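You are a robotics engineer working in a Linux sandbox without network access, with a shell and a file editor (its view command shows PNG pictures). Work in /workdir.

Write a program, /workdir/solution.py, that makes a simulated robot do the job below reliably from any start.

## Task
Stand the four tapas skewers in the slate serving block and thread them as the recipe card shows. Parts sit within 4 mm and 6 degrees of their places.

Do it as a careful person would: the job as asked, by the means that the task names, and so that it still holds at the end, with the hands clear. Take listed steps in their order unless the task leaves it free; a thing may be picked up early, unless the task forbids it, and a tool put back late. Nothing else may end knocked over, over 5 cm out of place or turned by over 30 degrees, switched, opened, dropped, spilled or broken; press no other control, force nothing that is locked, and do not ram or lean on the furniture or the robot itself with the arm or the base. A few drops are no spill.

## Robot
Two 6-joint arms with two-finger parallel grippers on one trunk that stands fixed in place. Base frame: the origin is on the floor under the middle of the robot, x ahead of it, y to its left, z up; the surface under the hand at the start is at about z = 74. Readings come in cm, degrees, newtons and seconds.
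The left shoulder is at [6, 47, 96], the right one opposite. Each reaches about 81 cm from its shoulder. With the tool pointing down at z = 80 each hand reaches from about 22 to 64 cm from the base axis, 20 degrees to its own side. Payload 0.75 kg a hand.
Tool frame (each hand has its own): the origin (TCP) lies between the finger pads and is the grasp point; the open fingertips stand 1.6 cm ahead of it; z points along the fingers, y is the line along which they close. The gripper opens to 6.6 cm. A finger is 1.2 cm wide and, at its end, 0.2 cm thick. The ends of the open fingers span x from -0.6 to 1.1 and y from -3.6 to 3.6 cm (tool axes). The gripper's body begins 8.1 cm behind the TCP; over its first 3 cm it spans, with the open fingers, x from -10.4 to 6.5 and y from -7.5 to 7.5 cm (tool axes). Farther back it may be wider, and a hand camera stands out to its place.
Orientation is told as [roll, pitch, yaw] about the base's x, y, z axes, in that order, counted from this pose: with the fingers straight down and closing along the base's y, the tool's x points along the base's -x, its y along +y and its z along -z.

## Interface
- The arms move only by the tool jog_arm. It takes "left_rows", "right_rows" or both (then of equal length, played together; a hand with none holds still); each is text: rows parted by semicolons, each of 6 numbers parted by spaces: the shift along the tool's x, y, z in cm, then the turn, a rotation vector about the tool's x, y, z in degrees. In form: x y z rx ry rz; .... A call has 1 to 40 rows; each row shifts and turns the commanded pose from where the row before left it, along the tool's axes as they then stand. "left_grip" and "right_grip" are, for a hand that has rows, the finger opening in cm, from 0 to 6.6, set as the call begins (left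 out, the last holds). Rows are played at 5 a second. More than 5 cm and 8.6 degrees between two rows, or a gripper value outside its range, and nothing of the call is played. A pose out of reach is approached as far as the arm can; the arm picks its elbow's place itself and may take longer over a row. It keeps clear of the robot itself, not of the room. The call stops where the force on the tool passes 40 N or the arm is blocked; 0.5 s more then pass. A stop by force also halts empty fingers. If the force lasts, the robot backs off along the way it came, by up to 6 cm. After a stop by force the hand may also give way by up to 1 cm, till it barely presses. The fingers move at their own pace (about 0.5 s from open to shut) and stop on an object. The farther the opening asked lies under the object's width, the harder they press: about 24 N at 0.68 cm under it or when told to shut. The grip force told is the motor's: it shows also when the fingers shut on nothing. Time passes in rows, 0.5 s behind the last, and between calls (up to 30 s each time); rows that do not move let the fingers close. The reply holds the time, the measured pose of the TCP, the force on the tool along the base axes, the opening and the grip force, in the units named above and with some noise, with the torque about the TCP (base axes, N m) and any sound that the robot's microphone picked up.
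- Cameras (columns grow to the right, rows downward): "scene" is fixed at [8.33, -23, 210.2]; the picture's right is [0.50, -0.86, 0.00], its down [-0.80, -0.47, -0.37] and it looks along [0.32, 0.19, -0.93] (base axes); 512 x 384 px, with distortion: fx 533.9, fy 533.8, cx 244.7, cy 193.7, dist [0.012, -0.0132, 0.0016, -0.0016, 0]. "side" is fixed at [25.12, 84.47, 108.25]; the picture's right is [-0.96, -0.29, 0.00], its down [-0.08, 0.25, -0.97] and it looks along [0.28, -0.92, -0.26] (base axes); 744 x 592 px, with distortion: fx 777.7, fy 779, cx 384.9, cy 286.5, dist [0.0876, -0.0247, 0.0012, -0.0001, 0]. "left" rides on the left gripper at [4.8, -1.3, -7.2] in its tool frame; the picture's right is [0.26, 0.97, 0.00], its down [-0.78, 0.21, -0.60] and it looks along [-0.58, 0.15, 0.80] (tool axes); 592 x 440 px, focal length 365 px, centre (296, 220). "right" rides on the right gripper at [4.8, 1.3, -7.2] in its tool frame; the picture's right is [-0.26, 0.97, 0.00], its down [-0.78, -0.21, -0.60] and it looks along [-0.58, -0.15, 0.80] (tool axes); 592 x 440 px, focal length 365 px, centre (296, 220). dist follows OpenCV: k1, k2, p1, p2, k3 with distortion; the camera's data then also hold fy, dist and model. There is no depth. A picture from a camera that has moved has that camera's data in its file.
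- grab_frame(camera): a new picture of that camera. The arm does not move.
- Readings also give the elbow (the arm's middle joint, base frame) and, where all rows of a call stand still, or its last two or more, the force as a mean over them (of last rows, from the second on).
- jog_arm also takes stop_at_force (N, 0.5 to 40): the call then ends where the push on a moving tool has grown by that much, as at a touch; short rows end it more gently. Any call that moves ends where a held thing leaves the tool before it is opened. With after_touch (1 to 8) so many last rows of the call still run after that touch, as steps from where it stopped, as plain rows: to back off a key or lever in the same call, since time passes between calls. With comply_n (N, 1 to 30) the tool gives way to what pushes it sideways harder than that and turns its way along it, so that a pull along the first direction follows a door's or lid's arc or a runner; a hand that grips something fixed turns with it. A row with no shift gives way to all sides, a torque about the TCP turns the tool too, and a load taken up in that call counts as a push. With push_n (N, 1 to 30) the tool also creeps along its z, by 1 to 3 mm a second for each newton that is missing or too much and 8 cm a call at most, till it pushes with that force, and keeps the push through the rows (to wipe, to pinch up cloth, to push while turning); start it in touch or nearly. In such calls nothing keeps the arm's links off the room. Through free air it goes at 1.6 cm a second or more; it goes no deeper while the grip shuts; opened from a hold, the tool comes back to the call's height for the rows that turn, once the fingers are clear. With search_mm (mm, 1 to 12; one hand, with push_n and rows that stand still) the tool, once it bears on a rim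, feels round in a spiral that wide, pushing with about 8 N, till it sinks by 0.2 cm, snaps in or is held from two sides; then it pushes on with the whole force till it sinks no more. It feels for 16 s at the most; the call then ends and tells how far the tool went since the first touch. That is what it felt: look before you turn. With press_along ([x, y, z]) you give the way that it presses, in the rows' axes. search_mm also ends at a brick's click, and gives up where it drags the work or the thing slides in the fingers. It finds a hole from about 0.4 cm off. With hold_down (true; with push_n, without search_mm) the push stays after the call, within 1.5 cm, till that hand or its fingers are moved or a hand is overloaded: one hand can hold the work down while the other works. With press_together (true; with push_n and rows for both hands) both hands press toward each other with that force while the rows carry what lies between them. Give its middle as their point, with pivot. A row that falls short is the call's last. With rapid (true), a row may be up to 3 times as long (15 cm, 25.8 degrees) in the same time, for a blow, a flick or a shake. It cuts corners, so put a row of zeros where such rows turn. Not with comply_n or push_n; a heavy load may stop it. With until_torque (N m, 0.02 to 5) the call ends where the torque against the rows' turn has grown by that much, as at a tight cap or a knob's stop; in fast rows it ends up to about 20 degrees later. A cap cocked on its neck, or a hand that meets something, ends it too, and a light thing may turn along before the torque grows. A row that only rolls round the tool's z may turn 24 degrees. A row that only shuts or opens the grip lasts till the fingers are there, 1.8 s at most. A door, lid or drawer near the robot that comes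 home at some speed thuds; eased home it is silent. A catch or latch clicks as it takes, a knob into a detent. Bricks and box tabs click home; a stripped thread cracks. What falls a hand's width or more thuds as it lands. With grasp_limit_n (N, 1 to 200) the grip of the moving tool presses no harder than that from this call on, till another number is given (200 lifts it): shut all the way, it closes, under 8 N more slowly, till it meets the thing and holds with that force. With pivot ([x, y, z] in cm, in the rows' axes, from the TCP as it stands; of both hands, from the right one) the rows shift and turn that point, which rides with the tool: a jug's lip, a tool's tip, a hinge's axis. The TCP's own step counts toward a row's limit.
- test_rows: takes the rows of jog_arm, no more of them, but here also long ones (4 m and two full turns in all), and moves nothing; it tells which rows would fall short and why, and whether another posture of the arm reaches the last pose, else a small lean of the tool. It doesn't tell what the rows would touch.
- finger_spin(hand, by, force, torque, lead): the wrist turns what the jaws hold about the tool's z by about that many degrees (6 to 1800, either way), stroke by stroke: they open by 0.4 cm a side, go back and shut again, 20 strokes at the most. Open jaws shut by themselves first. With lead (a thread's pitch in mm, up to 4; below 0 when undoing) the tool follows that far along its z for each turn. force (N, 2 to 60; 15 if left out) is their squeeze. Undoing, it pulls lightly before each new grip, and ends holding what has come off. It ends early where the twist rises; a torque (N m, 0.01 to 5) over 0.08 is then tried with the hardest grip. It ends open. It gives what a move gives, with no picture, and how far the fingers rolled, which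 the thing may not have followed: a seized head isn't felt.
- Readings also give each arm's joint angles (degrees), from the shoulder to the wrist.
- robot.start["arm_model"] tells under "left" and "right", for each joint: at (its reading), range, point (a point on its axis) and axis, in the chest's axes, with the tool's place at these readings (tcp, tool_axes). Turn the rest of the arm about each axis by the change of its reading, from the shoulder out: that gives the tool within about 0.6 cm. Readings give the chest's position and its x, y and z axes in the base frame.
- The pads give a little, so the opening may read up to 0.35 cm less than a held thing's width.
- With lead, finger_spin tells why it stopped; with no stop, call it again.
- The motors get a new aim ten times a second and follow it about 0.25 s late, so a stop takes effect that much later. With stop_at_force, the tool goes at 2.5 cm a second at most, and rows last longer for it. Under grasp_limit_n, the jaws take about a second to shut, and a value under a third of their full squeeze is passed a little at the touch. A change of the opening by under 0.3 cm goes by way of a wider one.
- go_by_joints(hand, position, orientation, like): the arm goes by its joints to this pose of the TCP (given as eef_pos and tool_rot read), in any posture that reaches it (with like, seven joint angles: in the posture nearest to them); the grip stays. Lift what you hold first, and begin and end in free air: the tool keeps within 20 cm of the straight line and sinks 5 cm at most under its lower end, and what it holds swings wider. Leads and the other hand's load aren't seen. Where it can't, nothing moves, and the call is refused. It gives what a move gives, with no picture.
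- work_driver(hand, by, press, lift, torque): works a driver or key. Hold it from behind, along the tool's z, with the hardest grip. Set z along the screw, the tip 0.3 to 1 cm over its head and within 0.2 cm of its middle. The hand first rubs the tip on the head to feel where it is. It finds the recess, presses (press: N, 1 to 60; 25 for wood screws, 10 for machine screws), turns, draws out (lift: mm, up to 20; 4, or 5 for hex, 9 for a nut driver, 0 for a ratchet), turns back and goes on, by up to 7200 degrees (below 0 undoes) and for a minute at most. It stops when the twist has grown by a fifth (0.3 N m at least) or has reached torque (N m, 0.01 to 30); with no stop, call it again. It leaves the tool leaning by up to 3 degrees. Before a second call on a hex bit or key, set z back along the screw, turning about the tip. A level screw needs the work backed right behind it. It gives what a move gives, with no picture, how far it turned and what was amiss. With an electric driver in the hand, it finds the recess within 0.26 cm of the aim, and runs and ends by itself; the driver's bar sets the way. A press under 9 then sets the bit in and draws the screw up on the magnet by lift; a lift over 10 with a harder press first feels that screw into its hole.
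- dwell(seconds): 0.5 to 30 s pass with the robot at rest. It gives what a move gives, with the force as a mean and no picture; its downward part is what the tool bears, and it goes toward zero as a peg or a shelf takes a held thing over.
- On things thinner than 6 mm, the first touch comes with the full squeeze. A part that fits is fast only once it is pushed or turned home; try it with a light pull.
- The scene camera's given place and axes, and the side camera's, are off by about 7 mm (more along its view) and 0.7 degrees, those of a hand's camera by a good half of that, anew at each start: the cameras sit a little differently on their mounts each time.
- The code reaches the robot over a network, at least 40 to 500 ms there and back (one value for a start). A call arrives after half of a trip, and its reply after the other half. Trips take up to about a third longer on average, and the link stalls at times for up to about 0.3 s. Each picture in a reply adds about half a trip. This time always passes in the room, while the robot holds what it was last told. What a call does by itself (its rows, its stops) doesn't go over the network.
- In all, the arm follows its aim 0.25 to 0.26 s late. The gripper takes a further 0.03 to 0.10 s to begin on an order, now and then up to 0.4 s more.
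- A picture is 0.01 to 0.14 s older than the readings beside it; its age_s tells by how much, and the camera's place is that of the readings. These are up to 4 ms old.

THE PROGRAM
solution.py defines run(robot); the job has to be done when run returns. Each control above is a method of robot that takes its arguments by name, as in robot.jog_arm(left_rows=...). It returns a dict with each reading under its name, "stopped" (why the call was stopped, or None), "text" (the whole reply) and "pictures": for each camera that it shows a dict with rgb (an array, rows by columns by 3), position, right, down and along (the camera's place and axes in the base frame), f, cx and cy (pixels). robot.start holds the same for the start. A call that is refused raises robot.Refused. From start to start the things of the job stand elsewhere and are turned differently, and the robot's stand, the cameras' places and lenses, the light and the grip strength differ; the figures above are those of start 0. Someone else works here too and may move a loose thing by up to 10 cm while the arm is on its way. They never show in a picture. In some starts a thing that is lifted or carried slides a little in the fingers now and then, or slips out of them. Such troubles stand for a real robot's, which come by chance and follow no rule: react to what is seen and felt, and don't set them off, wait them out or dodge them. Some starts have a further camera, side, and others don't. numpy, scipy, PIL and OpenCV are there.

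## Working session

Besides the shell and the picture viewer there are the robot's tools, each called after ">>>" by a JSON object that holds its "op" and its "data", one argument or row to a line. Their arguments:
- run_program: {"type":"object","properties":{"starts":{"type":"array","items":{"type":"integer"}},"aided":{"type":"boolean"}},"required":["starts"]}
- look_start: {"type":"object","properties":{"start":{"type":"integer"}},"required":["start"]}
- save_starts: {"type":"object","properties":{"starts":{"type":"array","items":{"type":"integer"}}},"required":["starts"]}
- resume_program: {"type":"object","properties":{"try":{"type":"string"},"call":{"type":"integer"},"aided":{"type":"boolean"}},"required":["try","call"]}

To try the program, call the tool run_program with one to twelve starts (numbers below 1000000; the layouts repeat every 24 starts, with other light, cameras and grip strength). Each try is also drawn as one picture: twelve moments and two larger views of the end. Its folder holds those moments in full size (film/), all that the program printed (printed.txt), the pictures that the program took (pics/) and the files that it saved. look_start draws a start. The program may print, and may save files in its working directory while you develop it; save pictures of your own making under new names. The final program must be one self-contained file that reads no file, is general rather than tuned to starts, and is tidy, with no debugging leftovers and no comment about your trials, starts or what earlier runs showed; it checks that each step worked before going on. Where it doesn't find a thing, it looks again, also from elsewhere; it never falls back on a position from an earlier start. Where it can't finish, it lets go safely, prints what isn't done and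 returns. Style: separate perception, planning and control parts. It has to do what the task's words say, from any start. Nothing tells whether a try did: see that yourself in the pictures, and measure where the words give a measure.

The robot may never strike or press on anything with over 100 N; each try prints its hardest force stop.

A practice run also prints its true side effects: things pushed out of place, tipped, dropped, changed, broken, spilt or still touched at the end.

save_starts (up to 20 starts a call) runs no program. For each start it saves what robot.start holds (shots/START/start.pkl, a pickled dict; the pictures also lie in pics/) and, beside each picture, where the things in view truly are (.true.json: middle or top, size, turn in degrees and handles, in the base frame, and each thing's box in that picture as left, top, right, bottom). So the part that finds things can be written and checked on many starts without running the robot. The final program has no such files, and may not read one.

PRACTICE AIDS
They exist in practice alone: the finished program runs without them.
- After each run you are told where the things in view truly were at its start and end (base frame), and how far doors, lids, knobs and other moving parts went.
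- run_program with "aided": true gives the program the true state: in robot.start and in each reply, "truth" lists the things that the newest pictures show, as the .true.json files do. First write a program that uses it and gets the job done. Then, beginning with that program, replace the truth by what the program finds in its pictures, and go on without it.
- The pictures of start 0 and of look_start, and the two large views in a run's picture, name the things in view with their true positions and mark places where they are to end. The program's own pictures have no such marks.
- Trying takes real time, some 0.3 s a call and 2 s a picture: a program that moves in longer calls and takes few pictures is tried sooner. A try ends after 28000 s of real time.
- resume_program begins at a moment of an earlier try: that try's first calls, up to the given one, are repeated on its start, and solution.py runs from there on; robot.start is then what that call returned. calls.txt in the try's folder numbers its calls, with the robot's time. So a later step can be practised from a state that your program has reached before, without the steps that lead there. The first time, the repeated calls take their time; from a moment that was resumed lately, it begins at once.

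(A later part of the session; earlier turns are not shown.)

```bash
cd /workdir; ls; wc -l src/*.py dev/*.py; head -c 5000 runs/012_start3/notes.txt
```

```text
dev
pics
runs
shots
solution.py
src
start0
tools
view
   212 src/10_geometry.py
   160 src/20_models.py
   191 src/30_views.py
    95 src/32_fitting.py
   141 src/35_calibration.py
    47 src/36_close.py
   243 src/38_finding.py
   119 src/39_table.py
   117 src/40_room.py
    94 src/42_looks.py
   143 src/45_grasps.py
   153 src/47_plan.py
   133 src/50_arm.py
   405 src/60_job.py
    29 dev/base0.py
    41 dev/base1.py
    92 dev/exp1.py
    29 dev/exp2.py
    28 dev/kin.py
    36 dev/record.py
    47 dev/trace.py
  2555 total
40 calibrated {'left': np.float64(0.9506858684789619), 'right': np.float64(0.9134823805137279)}
79  seated 0.12 skewer [ 0.02 -0.15 -0.21] t0.4  4 TRUE [44.9, -14.0, 80.9] y-93 t0
79  seated 0.20 skewer [ 0.01  0.03 -0.42] t0.9  4 TRUE [44.9, -14.0, 80.9] y-93 t0
79  seated 0.11 skewer [-0.    0.09 -0.37] t0.7  4 TRUE [44.9, -14.0, 80.9] y-93 t0
79  seated 0.15 skewer [-0.02 -0.03 -0.22] t1.0  4 TRUE [44.9, -14.0, 80.9] y-93 t0
79  seated 0.87 skewer [ 0.07 -0.05  0.13] t0.2  4 TRUE [57.4, -14.7, 80.9] y-93 t0
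79  seated 0.85 skewer [0.03 0.01 0.11] t0.2  4 TRUE [53.2, -14.5, 80.9] y-93 t0
79  seated 0.87 skewer [ 0.08 -0.06  0.  ] t0.8  4 TRUE [49.1, -14.2, 80.9] y-93 t0
79  seated 0.86 skewer [ 0.07 -0.06 -0.  ] t0.6  4 TRUE [44.9, -14.0, 80.9] y-93 t0
79 update 34 views; missing {} stacks [0, 0, 0, 0] blk [33.83  6.23 74.  ] []
79 === right skewer [ 56.93 -15.2   77.93] t0 h0 -> 0 cost 4.2 lean 35 drop 0.0 open 3.0
84  follow 0.07 skewer [ 56.86 -14.99  78.88] t1 h0 d [-0.07  0.21  0.95] 2
84 !!! Setback the skewer is not where it was
94  follow 0.09 skewer [ 56.84 -15.18  78.91] t0 h0 d [-0.08  0.02  0.98] 3
94  follow 0.09 skewer [ 48.44 -14.67  78.91] t0 h0 d [-0.11  0.01  1.11] 3
94  follow 0.09 skewer [ 44.2  -14.43  78.89] t0 h0 d [-0.14 -0.02  1.09] 2
94  follow 0.08 skewer [ 52.63 -14.93  78.96] t0 h0 d [-0.06 -0.05  1.05] 3
94  follow 0.92 gherkin [ 38.83 -18.36  74.92] t2 h0 d [-0.07  0.04  0.  ] 2
94  follow 1.01 tomato [60.34 -5.77 75.21] t1 h0 d [-0.09 -0.07 -0.  ] 3
94  follow 0.87 onion [ 66.05 -28.1   74.95] t0 h0 d [ 0.01  0.05 -0.01] 3
94  follow 0.97 tomato [58.15 -1.15 75.2 ] t0 h0 d [-0.06 -0.07 -0.  ] 3
94  seated 0.91 skewer [-0.01  0.02 -0.02] t0.0  3 TRUE [57.4, -14.7, 80.9] y-93 t0
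94  seated 0.90 skewer [-0.04  0.02  0.01] t0.2  3 TRUE [53.2, -14.5, 80.9] y-93 t0
94  seated 0.89 skewer [-0.04  0.02 -0.  ] t0.2  3 TRUE [49.1, -14.2, 80.9] y-93 t0
94  seated 0.87 skewer [-0.07  0.01 -0.  ] t0.2  2 TRUE [44.9, -14.0, 80.9] y-93 t0
94 update 3 views; missing {} stacks [0, 0, 0, 0] blk [33.83  6.23 74.  ] []
94 === right skewer [ 52.64 -14.92  77.81] t0 h0 -> 0 cost 5.3 lean 35 drop 0.0 open 3.0
99  follow 0.09 skewer [ 52.67 -14.68  78.79] t0 h0 d [0.03 0.25 0.99] 2
99 !!! Setback the skewer is not where it was
109  follow 0.87 tomato [60.38 -5.64 75.21] t1 h0 d [0.03 0.13 0.  ] 3
109  follow 0.92 onion [ 65.93 -28.11  74.98] t2 h0 d [-0.11 -0.01  0.03] 2
109  follow 0.90 tomato [58.14 -1.08 75.2 ] t0 h0 d [-0.02  0.07  0.  ] 3
109  follow 0.07 skewer [ 56.83 -15.14  78.89] t0 h0 d [-0.02  0.03  1.11] 3
109  follow 0.09 skewer [ 52.62 -14.9   78.89] t0 h0 d [-0.02  0.02  1.08] 3
109  follow 0.10 skewer [ 48.43 -14.64  78.91] t0 h0 d [-0.02  0.03  1.11] 3
109  follow 0.10 skewer [ 44.23 -14.39  78.89] t0 h0 d [0.01 0.05 1.09] 3
109  seated 0.90 skewer [ 0.06  0.03 -0.03] t0.2  3 TRUE [57.4, -14.7, 80.9] y-93 t0
109  seated 0.89 skewer [ 0.06  0.02 -0.02] t0.2  3 TRUE [53.2, -14.5, 80.9] y-93 t0
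109  seated 0.92 skewer [0.06 0.03 0.  ] t0.1  3 TRUE [49.1, -14.2, 80.9] y-93 t0
109  seated 0.90 skewer [ 0.05  0.03 -0.01] t0.2  3 TRUE [44.9, -14.0, 80.9] y-93 t0
109 update 3 views; missing {} stacks [0, 0, 0, 0] blk [33.74  6.2  74.  ] []
109 === right skewer [ 56.82 -15.15  77.77] t0 h0 -> 0 cost 4.1 lean 30 drop 0.0 open 3.0
113  follow 0.07 skewer [ 56.89 -15.01  78.89] t0 h0 d [0.07 0.14 1.12] 2
113 !!! Setback the skewer is not where it was
123  follow 0.96 chorizo [49.7  11.59 74.66] t1 h0 d [-0.11 -0.11  0.  ] 2
123  follow 0.92 gherkin [ 38.89 -18.35  74.94] t3 h0 d [0.06 0.01 0.02] 3
123  follow 0.93 tomato [60.35 -5.69 75.2 ] t0 h0 d [-0.02 -0.05 -0.01] 3
123  follow 0.90 onion [ 66.01 -28.08  74.97] t2 h0 d [ 0.08  0.03 -0.  ] 3
123  follow 0.93 tomato [58.17 -1.05 75.22] t1 h0 d [0.04 0.03 0.02] 3
123  follow 0.09 skewer [ 48.45 -14.64  78.89] t0 h0 d [0.02 0.   1.09] 3
123  follow 0.09 skewer [ 56.89 -15.12  78.82] t0 h0 d [0.07 0.03 1.05] 3
123  follow 0.09 skewer [ 44.17 -14.35  78.79] t1 h0 d [-0.05  0.04  1.  ] 2
123  follow 0.07 skewer [ 52.65 -14.89  78.89] t0 h0 d [0.03 0.01 1.11] 3
123  seated 0.87 skewer [ 0.05  0.04 -0.08] t0.1  3 TRUE [57.4, -14.7, 80.9] y-93 t0
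123  seated 0.90 skewer [ 0.02  0.03 -0.04] t0.1  3 TRUE [53.2, -14.5, 80.9] y-93 t0
123  seated 0.91 skewer [ 0.01  0.02 -0.02] t0.0  3 TRUE [49.1, -14.2, 80.9] y-93 t0
123  seated 0.91 skewer [-0.05  0.05 -0.07] t0.5  2 TRUE [44.9, -14.0, 80.9] y-93 t0
123 update 3 views; missing {} stacks [0, 0, 0, 0] blk [33.74  6.2  74.  ] []
123 === right skewer [ 56.87 -15.13  77.72] t0 h0 -> 0 cost 4.2 lean 30 drop 0.0 open 3.0
127  follow 0.07 skewer [ 56.91 -14.93  78.86] t1 h0 d [0.03 0.2  1.14] 2
127 !!! Setback the skewer is not where it was
137  follow 0.88 gherkin [ 38.87 -18.34  74.91] t1 h0 d [-0.02  0.01 -0.03] 2
137  follow 1.02 tomato [60.36 -5.72 75.2 ] t0 h0 d [ 0.01 -0.03 -0.  ] 3
137  follow 0.99 tomato [58.18 -1.01 75.22] t1 h0 d [0.   0.04 0.  ] 3
137  follow 0.09 skewer [ 48.42 -14.67  78.82] t0
```

```bash
cd /workdir; cat src/00* src/10_geometry.py src/20_models.py src/30_views.py 2>/dev/null
```

```text
import copy
import itertools
from collections import Counter, namedtuple

import cv2
import numpy as np
from scipy.spatial import ConvexHull, KDTree
from scipy.spatial.transform import Rotation

# =============================================================================
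# Geometry: rigid frames (4 x 4 matrices; cm and radians) and the arm's linkage
# =============================================================================

UP = np.array([0.0, 0.0, 1.0])
HANDS = ("left", "right")
TOOL_DOWN = np.diag([-1.0, 1.0, -1.0])
SHOULDER = {"left": np.array([6.0, 47.0, 96.0]), "right": np.array([6.0, -47.0, 96.0])}
UPPER_ARM = np.array([5.955, 0.0, 30.0])
FOREARM = 30.0
HAND_LENGTH = 19.974
LINK_TO_TOOL = np.array([[0.0, 0.0, 1.0], [0.0, 1.0, 0.0], [-1.0, 0.0, 0.0]])


def unit(v):
    v = np.asarray(v, float)
    return v / np.maximum(np.linalg.norm(v, axis=-1, keepdims=True), 1e-12)


def excess(value, scale):
    return (np.maximum(value, 0.0) / scale) ** 2


def about(axis, angle):
    """Rotation matrices about coordinate axis 0, 1 or 2."""
    angle = np.asarray(angle, float)
    i, j = (axis + 1) % 3, (axis + 2) % 3
    matrix = np.zeros(angle.shape + (3, 3))
    matrix[..., axis, axis] = 1.0
    matrix[..., i, i] = matrix[..., j, j] = np.cos(angle)
    matrix[..., j, i] = np.sin(angle)
    matrix[..., i, j] = -np.sin(angle)
    return matrix


def turn(vector):
    return Rotation.from_rotvec(vector).as_matrix()


def turn_vector(matrix):
    return Rotation.from_matrix(matrix).as_rotvec()


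def turn_between(a, b):
    """The smallest rotation that takes direction a to direction b."""
    axis = np.cross(a, b)
    return turn(unit(axis) * np.arctan2(np.linalg.norm(axis), np.dot(a, b)))


def frame(position=(0.0, 0.0, 0.0), rotation=np.eye(3)):
    position, rotation = np.asarray(position, float), np.asarray(rotation, float)
    pose = np.zeros(np.broadcast_shapes(position.shape[:-1], rotation.shape[:-2]) + (4, 4))
    pose[..., :3, :3], pose[..., :3, 3], pose[..., 3, 3] = rotation, position, 1.0
    return pose


def place(pose):
    return pose[..., :3, 3]


def axes(pose):
    return pose[..., :3, :3]


def inverse(pose):
    back = np.swapaxes(axes(pose), -1, -2)
    return frame(-(back @ place(pose)[..., None])[..., 0], back)


def carry(pose, points):
    """Points given in a frame (or in each of several), expressed outside it."""
    return points @ np.swapaxes(axes(pose), -1, -2) + place(pose)[..., None, :]


def shifted(pose, offset):
    return frame(place(pose) + offset, axes(pose))


def nudge(twist):
    """The frame for a small turn (first three numbers) and shift (last three)."""
    return frame(twist[..., 3:], turn(twist[..., :3]))


def twist_of(pose):
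    return np.concatenate([turn_vector(axes(pose)), place(pose)], axis=-1)


def between(start, end, fractions):
    """Poses on the straight way from start to end."""
    fractions = np.asarray(fractions, float)[:, None]
    swing = turn_vector(axes(end) @ axes(start).T)
    return frame(place(start) + fractions * (place(end) - place(start)), turn(fractions * swing) @ axes(start))


def gap(a, b):
    """Distance and angle between two poses."""
    return np.linalg.norm(place(a) - place(b)), np.linalg.norm(turn_vector(axes(a).T @ axes(b)))


def heading_of(vector):
    return np.arctan2(vector[..., 1], vector[..., 0])


def tilt_of(pose):
    """Angle between a frame's z axis and the vertical, whichever end is up."""
    return np.arccos(np.clip(np.abs(pose[..., 2, 2]), 0.0, 1.0))


def leaning(heading, lean, bank):
    """Tool axes with the fingers leaning from straight down toward a heading, and banked to one side."""
    return about(2, heading) @ about(0, bank) @ about(1, -lean) @ TOOL_DOWN


def pose_from_reading(position, angles):
    return frame(position, Rotation.from_euler("xyz", angles, degrees=True).as_matrix() @ TOOL_DOWN)


def reading_angles(pose):
    return Rotation.from_matrix(axes(pose) @ TOOL_DOWN).as_euler("xyz", degrees=True)


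def linkage(hand, joints):
    """Elbow, wrist, the forearm's axes and the tool's pose for given joint angles."""
    upper = about(2, joints[..., 0]) @ about(1, joints[..., 1])
    elbow = SHOULDER[hand] + upper @ UPPER_ARM
    fore = upper @ about(1, joints[..., 2])
    wrist = elbow + FOREARM * fore[..., 0]
    last = fore @ about(0, joints[..., 3]) @ about(1, joints[..., 4]) @ about(0, joints[..., 5])
    return elbow, wrist, fore, frame(wrist + HAND_LENGTH * last[..., 0], last @ LINK_TO_TOOL)


def forward(hand, joints):
    return linkage(hand, joints)[3]


def wrist_offset(hand, pose):
    return place(pose) - HAND_LENGTH * pose[..., :3, 2] - SHOULDER[hand]


def backward(hand, pose):
    """Joint angles (elbow up) for a tool pose; the arm is stretched where it is out of reach."""
    wrist = wrist_offset(hand, pose)
    span, upper = np.linalg.norm(wrist, axis=-1), np.linalg.norm(UPPER_ARM)
    waist = heading_of(wrist)
    rise = np.arcsin(wrist[..., 2] / span)
    at_shoulder = np.arccos(np.clip((upper**2 + span**2 - FOREARM**2) / (2 * upper * span), -1, 1))
    at_wrist = np.arccos(np.clip((FOREARM**2 + span**2 - upper**2) / (2 * FOREARM * span), -1, 1))
    shoulder = np.arctan2(UPPER_ARM[2], UPPER_ARM[0]) - rise - at_shoulder
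    droop = at_wrist - rise
    rest = np.swapaxes(about(2, waist) @ about(1, droop), -1, -2) @ axes(pose) @ LINK_TO_TOOL.T
    return np.stack([waist, shoulder, droop - shoulder, np.arctan2(rest[..., 1, 0], -rest[..., 2, 0]),
                     np.arccos(np.clip(rest[..., 0, 0], -1, 1)), np.arctan2(rest[..., 0, 1], rest[..., 0, 2])], -1)


def gravity_load(hand, joints):
    """The weight's torque on each joint, as a share of what it is with the arm stretched."""
    elbow, wrist, fore, tool = linkage(hand, joints)
    across = fore[..., 1]
    wrist_across = (fore @ about(0, joints[..., 3]))[..., 1]
    hand_mass = wrist + 0.45 * (place(tool) - wrist)
    fore_mass = 0.5 * (elbow + wrist)

    def torque(axis, pivot, mass_place):
        return np.sum(np.cross(mass_place - pivot, -UP) * axis, -1)

    base = SHOULDER[hand]
    load = np.zeros(joints.shape)
    load[..., 1] = (0.4 * torque(across, base, elbow) + 0.75 * torque(across, base, fore_mass)
                    + torque(across, base, hand_mass)) / 115.0
    load[..., 2] = (0.75 * torque(across, elbow, fore_mass) + torque(across, elbow, hand_mass)) / 50.0
    load[..., 3] = torque(fore[..., 0], wrist, hand_mass) / 9.0
    load[..., 4] = torque(wrist_across, wrist, hand_mass) / 9.0
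    return load


class Convex:
    """A convex body given by its corners."""

    def __init__(self, corners):
        self.corners = np.asarray(corners, float)
        planes = np.unique(ConvexHull(self.corners).equations.round(5), axis=0)
        self.normals, self.offsets = planes[:, :3], planes[:, 3]

    def distance(self, points):
        """A lower bound on the distance from the body; negative inside."""
        heights = self.normals @ points.reshape(-1, 3).T + self.offsets[:, None]
        return heights.max(0).reshape(points.shape[:-1])

    def cuts(self, eye, points, margin=0.0):
        """Whether the sight lines from an eye to points pass through the body."""
        start = eye @ self.normals.T + self.offsets - margin
        slope = (points - eye) @ self.normals.T
        slope = np.where(np.abs(slope) < 1e-9, 1e-9, slope)
        crossing = -start / slope
        enters = np.where(slope < 0, crossing, 0.0).max(-1)
        leaves = np.where(slope > 0, crossing, 1.0).min(-1)
        return enters < leaves


def box_corners(x, y, z):
    return np.array(list(itertools.product(x, y, z)), float)




# =============================================================================
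# Models: the recipe, the things on the table and the gripper
# =============================================================================

TABLE = 74.0
# The card's steps 2 to 5: one layer after another, each from the leftmost hole to the rightmost.
RECIPE = (("skewer", "skewer", "skewer", "skewer"),
          ("chorizo", "gherkin", "chorizo", "gherkin"),
          ("manchego", "onion", "manchego", "onion"),
          ("olive", "tomato", "olive", "tomato"))
PIECES = ("chorizo", "gherkin", "manchego", "onion", "olive", "tomato")
SLABS = ("card", "block", "rack", "board")
BLOCK_HOLES = (-9.0, -3.0, 3.0, 9.0)
RACK_HOLES = (-6.3, -2.1, 2.1, 6.3)
# Heights on a skewer count from the middle of its collar.
PEG_END, COLLAR_TOP, SKEWER_TIP = -3.0, 1.0, 9.2
COLLAR_IN_BLOCK, COLLAR_IN_RACK = 4.4, 3.8
BORE = 0.37


def ring(radius, height=0.0, count=32):
    angles = np.arange(count) * 2 * np.pi / count
    return np.stack([radius * np.cos(angles), radius * np.sin(angles), np.full(count, height)], -1)


def square(half, height, rounding=0.0):
    """Corners of a square with rounded corners."""
    quarter = ring(rounding, height, 16)[:5 if rounding else 1] + [half - rounding, half - rounding, 0.0]
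    return np.concatenate([quarter @ about(2, k * np.pi / 2).T for k in range(4)])


def turned(profile, count=32):
    return np.concatenate([ring(radius, height, count) for radius, height in profile])


def spread(starts, ends, spacing):
    """Evenly spaced points on line segments, and the segment that each lies on."""
    counts = np.maximum(1, np.round(np.linalg.norm(ends - starts, axis=1) / spacing)).astype(int)
    owner = np.repeat(np.arange(len(starts)), counts)
    fraction = (np.arange(len(owner)) - np.repeat(np.cumsum(counts) - counts, counts) + 0.5) / counts[owner]
    return starts[owner] + fraction[:, None] * (ends - starts)[owner], owner


def mesh_edges(corners):
    """The edges of a convex body: their two ends and the normals of the faces on either side."""
    hull = ConvexHull(corners)
    face, slot = np.nonzero(hull.neighbors > np.arange(len(hull.simplices))[:, None])
    first, second = hull.equations[face, :3], hull.equations[hull.neighbors[face, slot], :3]
    bent = np.sum(first * second, 1) < 0.9999
    starts, ends = corners[hull.simplices[face, (slot + 1) % 3]], corners[hull.simplices[face, (slot + 2) % 3]]
    return starts[bent], ends[bent], first[bent], second[bent]


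class Shape:
    """A kind of thing: its convex parts, and points on the edges that can show in a picture.

    Marks are closed lines on a face (a bore's rim, a brass ring), each with that face's normal.
    """

    def __init__(self, name, parts, marks=(), spacing=0.12, creased=False):
        self.name, self.spacing = name, spacing
        self.parts = [Convex(corners) for corners in parts]
        self.corners = np.concatenate(parts)
        self.half = np.abs(self.corners).max(0)
        self.extent = np.linalg.norm(self.corners, axis=1).max()
        lines = [mesh_edges(corners) for corners in parts]
        lines += [(loop, np.roll(loop, -1, 0)) + (np.tile(normal, (len(loop), 1)),) * 2 for loop, normal in marks]
        starts, ends, first, second = (np.concatenate(column) for column in zip(*lines))
        source = np.repeat(np.arange(len(lines)), [len(line[0]) for line in lines])
        self.points, owner = spread(starts, ends, spacing)
        self.tangents, self.first, self.second = unit(ends - starts)[owner], first[owner], second[owner]
        self.part = source[owner]
        self.marked = self.part >= len(parts)
        self.sharp = self.marked | (creased & (self.part == 0) & (np.sum(self.first * self.second, 1) < 0.7))
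        self.skin = self.points[np.unique(np.round(self.points / 0.7), axis=0, return_index=True)[1]]
        self.beads = np.array([[0.0, 0.0, 0.0, self.extent]] if len(parts) == 1 else
                              [[0.0, 0.0, height, 0.7] for height in np.arange(PEG_END + 0.5, SKEWER_TIP)])


def bored(name, corners, rim):
    """A piece of food with a bore along its z axis."""
    top = corners[:, 2].max()
    return Shape(name, [corners], [(rim + top * UP, UP), (rim[::-1] - top * UP, -UP)])


def barrel(name, radius, end_radius, half_height, bulge):
    profile = [(radius - (radius - end_radius) * abs(share) ** bulge, share * half_height)
               for share in (-1.0, -0.75, -0.4, 0.0, 0.4, 0.75, 1.0)]
    return bored(name, turned(profile), ring(BORE))


def slab(name, length, width, height, marks=()):
    corners = box_corners((-length / 2, length / 2), (-width / 2, width / 2), (0.0, height))
    return Shape(name, [corners], marks, spacing=0.4, creased=True)


SHAPES = {shape.name: shape for shape in (
    barrel("chorizo", 1.5, 1.35, 0.63, 5.0),
    barrel("gherkin", 1.2, 1.04, 0.89, 2.0),
    barrel("onion", 1.1, 0.85, 0.95, 2.2),
    barrel("tomato", 1.35, 1.06, 1.2, 2.2),
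    barrel("olive", 0.99, 0.77, 1.18, 2.8),
    bored("manchego", np.concatenate([square(half, side * height, 0.15) for side in (-1, 1)
                                      for half, height in ((1.0, 0.9), (0.9, 1.0))]), square(BORE, 0.0)),
    Shape("skewer", [turned([(0.7, 0.04 - COLLAR_TOP), (0.7, COLLAR_TOP - 0.04)]),
                     turned([(0.15, COLLAR_TOP), (0.15, SKEWER_TIP - 0.7), (0.02, SKEWER_TIP)], 16),
                     turned([(0.33, PEG_END), (0.33, -COLLAR_TOP)], 16)], creased=True),
    slab("block", 26.0, 8.0, 3.4, [(ring(0.77, 3.4) + [along, 0.0, 0.0], UP) for along in BLOCK_HOLES]),
    slab("rack", 16.8, 4.0, 2.3),
    slab("board", 19.0, 14.0, 1.2),
    Shape("card", [box_corners((0.0, 0.3), (-21.0, 21.0), (0.0, 29.7)) @ about(1, np.radians(30)).T],
          spacing=0.7, creased=True))}


class Thing:
    """Something on the table or in a hand, where it is believed to be."""

    def __init__(self, name, pose):
        self.name, self.shape, self.pose = name, SHAPES[name], pose
        self.put_aside = False

    def bodies(self):
        return [(part, self.pose) for part in self.shape.parts]


# The finger on the tool's +y side, with y counted from its pad at the tip.
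FINGER = np.array([[0.8, 0.0, 1.66], [-0.17, 0.0, 1.66], [0.8, 0.22, 1.66], [-0.17, 0.22, 1.66],
                   [1.9, 0.55, -4.0], [-2.2, 0.55, -4.0], [1.9, 2.62, -4.0], [-2.2, 2.62, -4.0]])
FINGER_ROOT = box_corners((-2.7, 2.7), (0.5, 3.0), (-8.1, -4.0))
# Stretches of the finger's outline as its hand's camera sees it, and the way that is outward there.
FINGER_OUTLINE = (((0.603, -0.002, 1.658), (0.023, -0.006, 1.652), (0.0, -1.0, 1.0), 8),
                  ((-0.252, 0.014, 1.424), (-1.992, 0.495, -3.435), (0.0, -1.0, 0.0), 30),
                  ((0.845, 0.315, 1.427), (1.371, 1.407, -1.136), (1.0, 0.0, 0.3), 24))
FINGER_BODIES = (Convex(FINGER), Convex(FINGER_ROOT))
# The fingers' rail, the hand camera, the bracket opposite it and the wrist.
PALM = (Convex(box_corners((-3.0, 3.0), (-7.6, 7.6), (-10.7, -7.8))),
        Convex([(x, y, z) for x, z in ((3.0, -8.5), (5.4, -6.8), (6.5, -8.1), (5.2, -9.2)) for y in (-2.4, 2.4)]),
        Convex(np.concatenate([box_corners((-10.5, -3.0), (-2.8, 2.8), (-13.5, -9.3)),
                               box_corners((-12.2,), (-2.8, 2.8), (-13.5, -11.0))])),
        Convex(box_corners((-4.5, 4.5), (-5.0, 5.0), (-23.0, -10.0))))
LIMB = Convex(box_corners((-4.0, 34.0), (-5.0, 5.0), (-5.0, 5.0)))
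PEDESTAL = Convex(box_corners((-30.0, 18.5), (-80.0, 80.0), (0.0, 84.0)))
WIDEST = 6.6


def finger_frames(opening):
    """Where each finger is in the tool's frame; the second is the first one's mirror image."""
    return [frame((0.0, side * opening / 2, 0.0), np.diag([1.0, side, 1.0])) for side in (1.0, -1.0)]


def finger_bodies(tool, opening):
    return [(body, tool @ finger) for finger in finger_frames(opening) for body in FINGER_BODIES]


def arm_bodies(hand, joints, opening):
    elbow, _, fore, tool = linkage(hand, joints)
    upper = frame(SHOULDER[hand], turn_between(fore[:, 0], unit(elbow - SHOULDER[hand])) @ fore)
    return [(LIMB, upper), (LIMB, frame(elbow, fore))] + [(body, tool) for body in PALM] + finger_bodies(tool, opening)


# =============================================================================
# Perception: pictures, colours and edges
# =============================================================================

# Each colour is a stroke in the plane of log(red / green) and log(green / blue), counted from the
# table's wood: its two ends, its width, and the range of log brightness.
COLOURS = {"wood": ((-0.04, -0.05), (0.05, 0.1), 0.04, (-1.4, 0.5)),
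           "block": ((-0.22, -0.37), (-0.04, -0.14), 0.06, (-1.8, 0.05)),
           "rack": ((0.15, -0.2), (0.35, 0.0), 0.08, (-2.0, -0.45)),
           "board": ((-0.2, -0.3), (-0.1, -0.15), 0.06, (-0.3, 0.9)),
           "card": ((-0.2, -0.3), (-0.08, -0.15), 0.06, (-0.2, 0.9)),
           "skewer": ((0.0, 0.0), (0.12, 0.2), 0.08, (-1.4, 0.6)),
           "onion": ((-0.2, -0.3), (-0.06, -0.06), 0.05, (-1.0, 0.9)),
           "manchego": ((-0.11, 0.05), (0.04, 0.45), 0.05, (-1.2, 0.8)),
           "olive": ((-0.2, 0.25), (-0.13, 0.8), 0.06, (-1.7, 0.5)),
           "gherkin": ((-0.22, 0.05), (-0.36, 0.45), 0.07, (-2.2, 0.6)),
           "chorizo": ((0.4, -0.22), (0.9, 0.05), 0.12, (-2.6, -0.1)),
           "tomato": ((0.95, -0.05), (1.35, 0.5), 0.14, (-2.6, -0.1))}
TONES = np.array([[0.0, 1.0, 0.0], [1.0, -1.0, 1.0], [0.0, 0.0, -1.0]], np.float32)
OPPONENTS = np.array([[0.35, 1.0, 0.7], [0.5, -1.0, 0.7], [0.15, 0.0, -1.4]], np.float32)


def tones(rgb):
    """Log brightness, log(red / green) and log(green / blue)."""
    return np.log(np.asarray(rgb, np.float32) + 6.0) @ TONES


def likeness(tone, name):
    """From 0 to 1: how well tones, counted from the wood's, fit a thing's colour."""
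    start, end, width, (darkest, brightest) = COLOURS[name]
    stroke = np.subtract(end, start, dtype=np.float32)
    hue = tone[..., 1:] - np.float32(start)
    hue = hue - np.clip(hue @ stroke / (stroke @ stroke), 0.0, 1.0)[..., None] * stroke
    light = tone[..., 0] - np.clip(tone[..., 0], darkest, brightest)
    return np.exp(-0.5 * (np.sum(hue * hue, -1) / width**2 + (light / 0.15) ** 2))


def commonest(tone):
    """The tone that most of the given ones gather round."""
    centre = np.median(tone, axis=0)
    for width in (0.15, 0.1, 0.07, 0.05):
        distance = np.linalg.norm(tone[:, 1:] - centre[1:], axis=1)
        centre = np.median(tone[distance <= max(width, np.percentile(distance, 10))], axis=0)
    return centre


def camera_pose(picture):
    left, _, right = np.linalg.svd(np.column_stack([picture["right"], picture["down"], picture["along"]]))
    return frame(picture["position"], left @ right)


class View:
    """One picture, with its lens, the camera's pose and the bodies of the robot that are in the way."""

    def __init__(self, picture):
        self.rgb = cv2.GaussianBlur(np.ascontiguousarray(picture["rgb"]), (0, 0), 0.6)
        self.size = np.array(self.rgb.shape[1::-1])
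        self.focal = np.array([picture["f"], picture.get("fy", picture["f"])])
        self.centre = np.array([picture["cx"], picture["cy"]]) - 0.5
        self.radial = picture.get("dist", (0.0, 0.0))[:2]
        self.pose = camera_pose(picture)
        self.wood = np.zeros(3, np.float32)
        self.screens = []
        self.joints = self.tool = self.opening = None

    def pixels(self, local):
        """Pixels of points in the camera's frame."""
        flat = np.clip(local[..., :2] / np.maximum(local[..., 2:], 1e-3), -3.0, 3.0)
        away = np.minimum(np.sum(flat * flat, -1, keepdims=True), 1.0)
        pixels = flat * (1.0 + self.radial[0] * away + self.radial[1] * away**2) * self.focal + self.centre
        return np.where(local[..., 2:] > 1.0, pixels, -1000.0)

    def project(self, points):
        return self.pixels((points - place(self.pose)) @ axes(self.pose))

    def scale(self, point):
        """Pixels to the centimetre at a point."""
        return self.focal[0] / max(2.0, (point - place(self.pose)) @ self.pose[:3, 2])

    def within(self, pixels, border=3.0):
        return np.all((pixels > border) & (pixels < self.size - 1 - border), -1)

    def shows(self, points, bodies=(), margin=0.15):
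        """Whether points are in the picture, with neither the robot nor the given bodies before them."""
        seen = self.within(self.project(points))
        for group, beyond in ((self.screens, abs(margin)), (bodies, margin)):
            for body, pose in group:
                if seen.any():
                    local = (np.vstack([place(self.pose), points[seen]]) - place(pose)) @ axes(pose)
                    seen[seen] = ~body.cuts(local[0], local[1:], beyond)
        return seen

    def sample(self, pixels, image=None):
        """The colours (or another image's values) at any array of pixels."""
        image = self.rgb if image is None else image
        count = pixels[..., 0].size
        grid = np.zeros((count // 1024 + 1, 1024, 2), np.float32)
        grid.reshape(-1, 2)[:count] = pixels.reshape(-1, 2)
        values = cv2.remap(image, grid, None, cv2.INTER_LINEAR, borderMode=cv2.BORDER_REPLICATE)
        values = values.reshape((-1,) + image.shape[2:])[:count]
        return values.reshape(pixels.shape[:-1] + image.shape[2:]).astype(np.float32)

    def tone(self, pixels):
        return tones(self.sample(pixels)) - self.wood

    def contrast(self, pixels, normals):
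        """The strength of an edge at each pixel, across the given normals."""
        ahead, behind = self.sample(pixels + 1.2 * normals), self.sample(pixels - 1.2 * normals)
        return np.linalg.norm((ahead - behind) @ OPPONENTS, axis=-1) / (0.25 * (ahead + behind).max(-1) + 15.0)

    def find_edges(self, pixels, normals, reach):
        """The offset of the clearest edge near each pixel along its normal, and that edge's strength."""
        step = 0.5 if reach <= 6 else 1.0
        offsets = np.arange(-reach - 3 * step, reach + 3.1 * step, step)
        across = pixels[:, None] + offsets[:, None] * normals[:, None]
        along = (normals[:, ::-1] * [1.0, -1.0])[:, None]
        profile = sum(self.sample(across + side * along) for side in (-1.5, 0.0, 1.5)) / 3.0
        change = (profile[:, 4:] + profile[:, 3:-1] - profile[:, 1:-3] - profile[:, :-4]) @ OPPONENTS
        slope = np.linalg.norm(change, axis=-1) * 0.4 / step
        strength = slope / (0.5 * profile[:, 2:-2].max(-1) + 15.0)
        offsets = offsets[3:-3]
        peaks = (slope[:, 1:-1] >= slope[:, :-2]) & (slope[:, 1:-1] > slope[:, 2:])
        merit = peaks * np.sqrt(strength[:, 1:-1]) * np.exp(-0.7 * (offsets / reach) ** 2)
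        rows, best = np.arange(len(pixels)), merit.argmax(1)
        before, top, after = (slope[rows, best + k] for k in range(3))
        fraction = np.clip(0.5 * (before - after) / np.minimum(before - 2 * top + after, -1e-6), -0.5, 0.5)
        return offsets[best] + step * fraction, strength[rows, best + 1] * peaks[rows, best]


Outline = namedtuple("Outline", "points pixels normals zooms outer marked")
Sighting = namedtuple("Sighting", "points pixels normals weights")
FAINTEST_EDGE = 0.06


def outline(shape, pose, view, bodies=()):
    """Points of a thing (in its own frame) that should show as edges, with their pixels and normals.

    The zoom of a point tells how much nearer to the camera it is than the thing's origin.
    """
    seen_from = inverse(view.pose) @ pose
    eye = place(inverse(seen_from))
    sight = unit(eye - shape.points)
    first, second = np.sum(shape.first * sight, 1), np.sum(shape.second * sight, 1)
    outer = (first > 0) != (second > 0)
    index = np.flatnonzero(outer | (shape.sharp & (np.minimum(first, second) > 0.17)))
    pixels = view.pixels(carry(seen_from, shape.points[index]))
    inside = view.within(pixels)
    index, pixels = index[inside], pixels[inside]
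    if len(index):
        cells = np.floor(pixels / max(2.0, shape.spacing * view.scale(place(pose))))
        index = index[np.unique(cells @ [1.0, 1000.0], return_index=True)[1]]
        index = index[view.shows(carry(pose, shape.points[index]), bodies)]
    for number, part in enumerate(shape.parts if len(shape.parts) > 1 else ()):
        index = index[(shape.part[index] == number) | ~part.cuts(eye, shape.points[index], 0.04)]
    across = np.cross(shape.tangents[index], sight[index])
    outward = shape.first[index] * np.abs(second[index, None]) + shape.second[index] * np.abs(first[index, None])
    across = np.where(outer[index, None], outward, across)
    local = carry(seen_from, shape.points[index])
    return Outline(shape.points[index], view.pixels(local), unit(across @ axes(seen_from)[:2].T),
                   np.clip(seen_from[2, 3] / local[:, 2:], 1.0, 4.0), outer[index], shape.marked[index])


def sight_edges(view, lines, reach, shift=(0.0, 0.0)):
    """Where the edges of an outline are found in the picture."""
    pixels = lines.pixels + shift
    offsets, strength = view.find_edges(pixels, lines.normals * lines.zooms, reach)
    weights = np.clip((strength - FAINTEST_EDGE) / (2 * FAINTEST_EDGE), 0.0, 1.0)
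    return Sighting(lines.points, pixels + offsets[:, None] * lines.normals * lines.zooms,
                    lines.normals / lines.zooms, weights)


def misses(view, seen_from, sighting):
    """Pixels by which a thing, posed so in the camera's frame, misses its sighted edges."""
    return np.sum((view.pixels(carry(seen_from, sighting.points)) - sighting.pixels) * sighting.normals, -1)


def settle(residuals, start, spread, weights, softness, rounds=3):
    """Robust least squares about a start that is known to within the given spreads.

    The function takes a stack of parameter vectors. Returns the parameters and their covariance.
    """
    values, steps = np.array(start, float), 1e-4 * np.eye(len(start))
    for _ in range(rounds):
        probes = residuals(np.vstack([values, values + steps]))
        slopes = (probes[1:] - probes[0]) / 1e-4
        trust = weights / (1.0 + (probes[0] / softness) ** 2) / softness**2
        normal = (slopes * trust) @ slopes.T + np.diag(1.0 / spread**2)
        values -= np.linalg.solve(normal, slopes @ (trust * probes[0]) + values / spread**2)
    return values, np.linalg.inv(normal)
```

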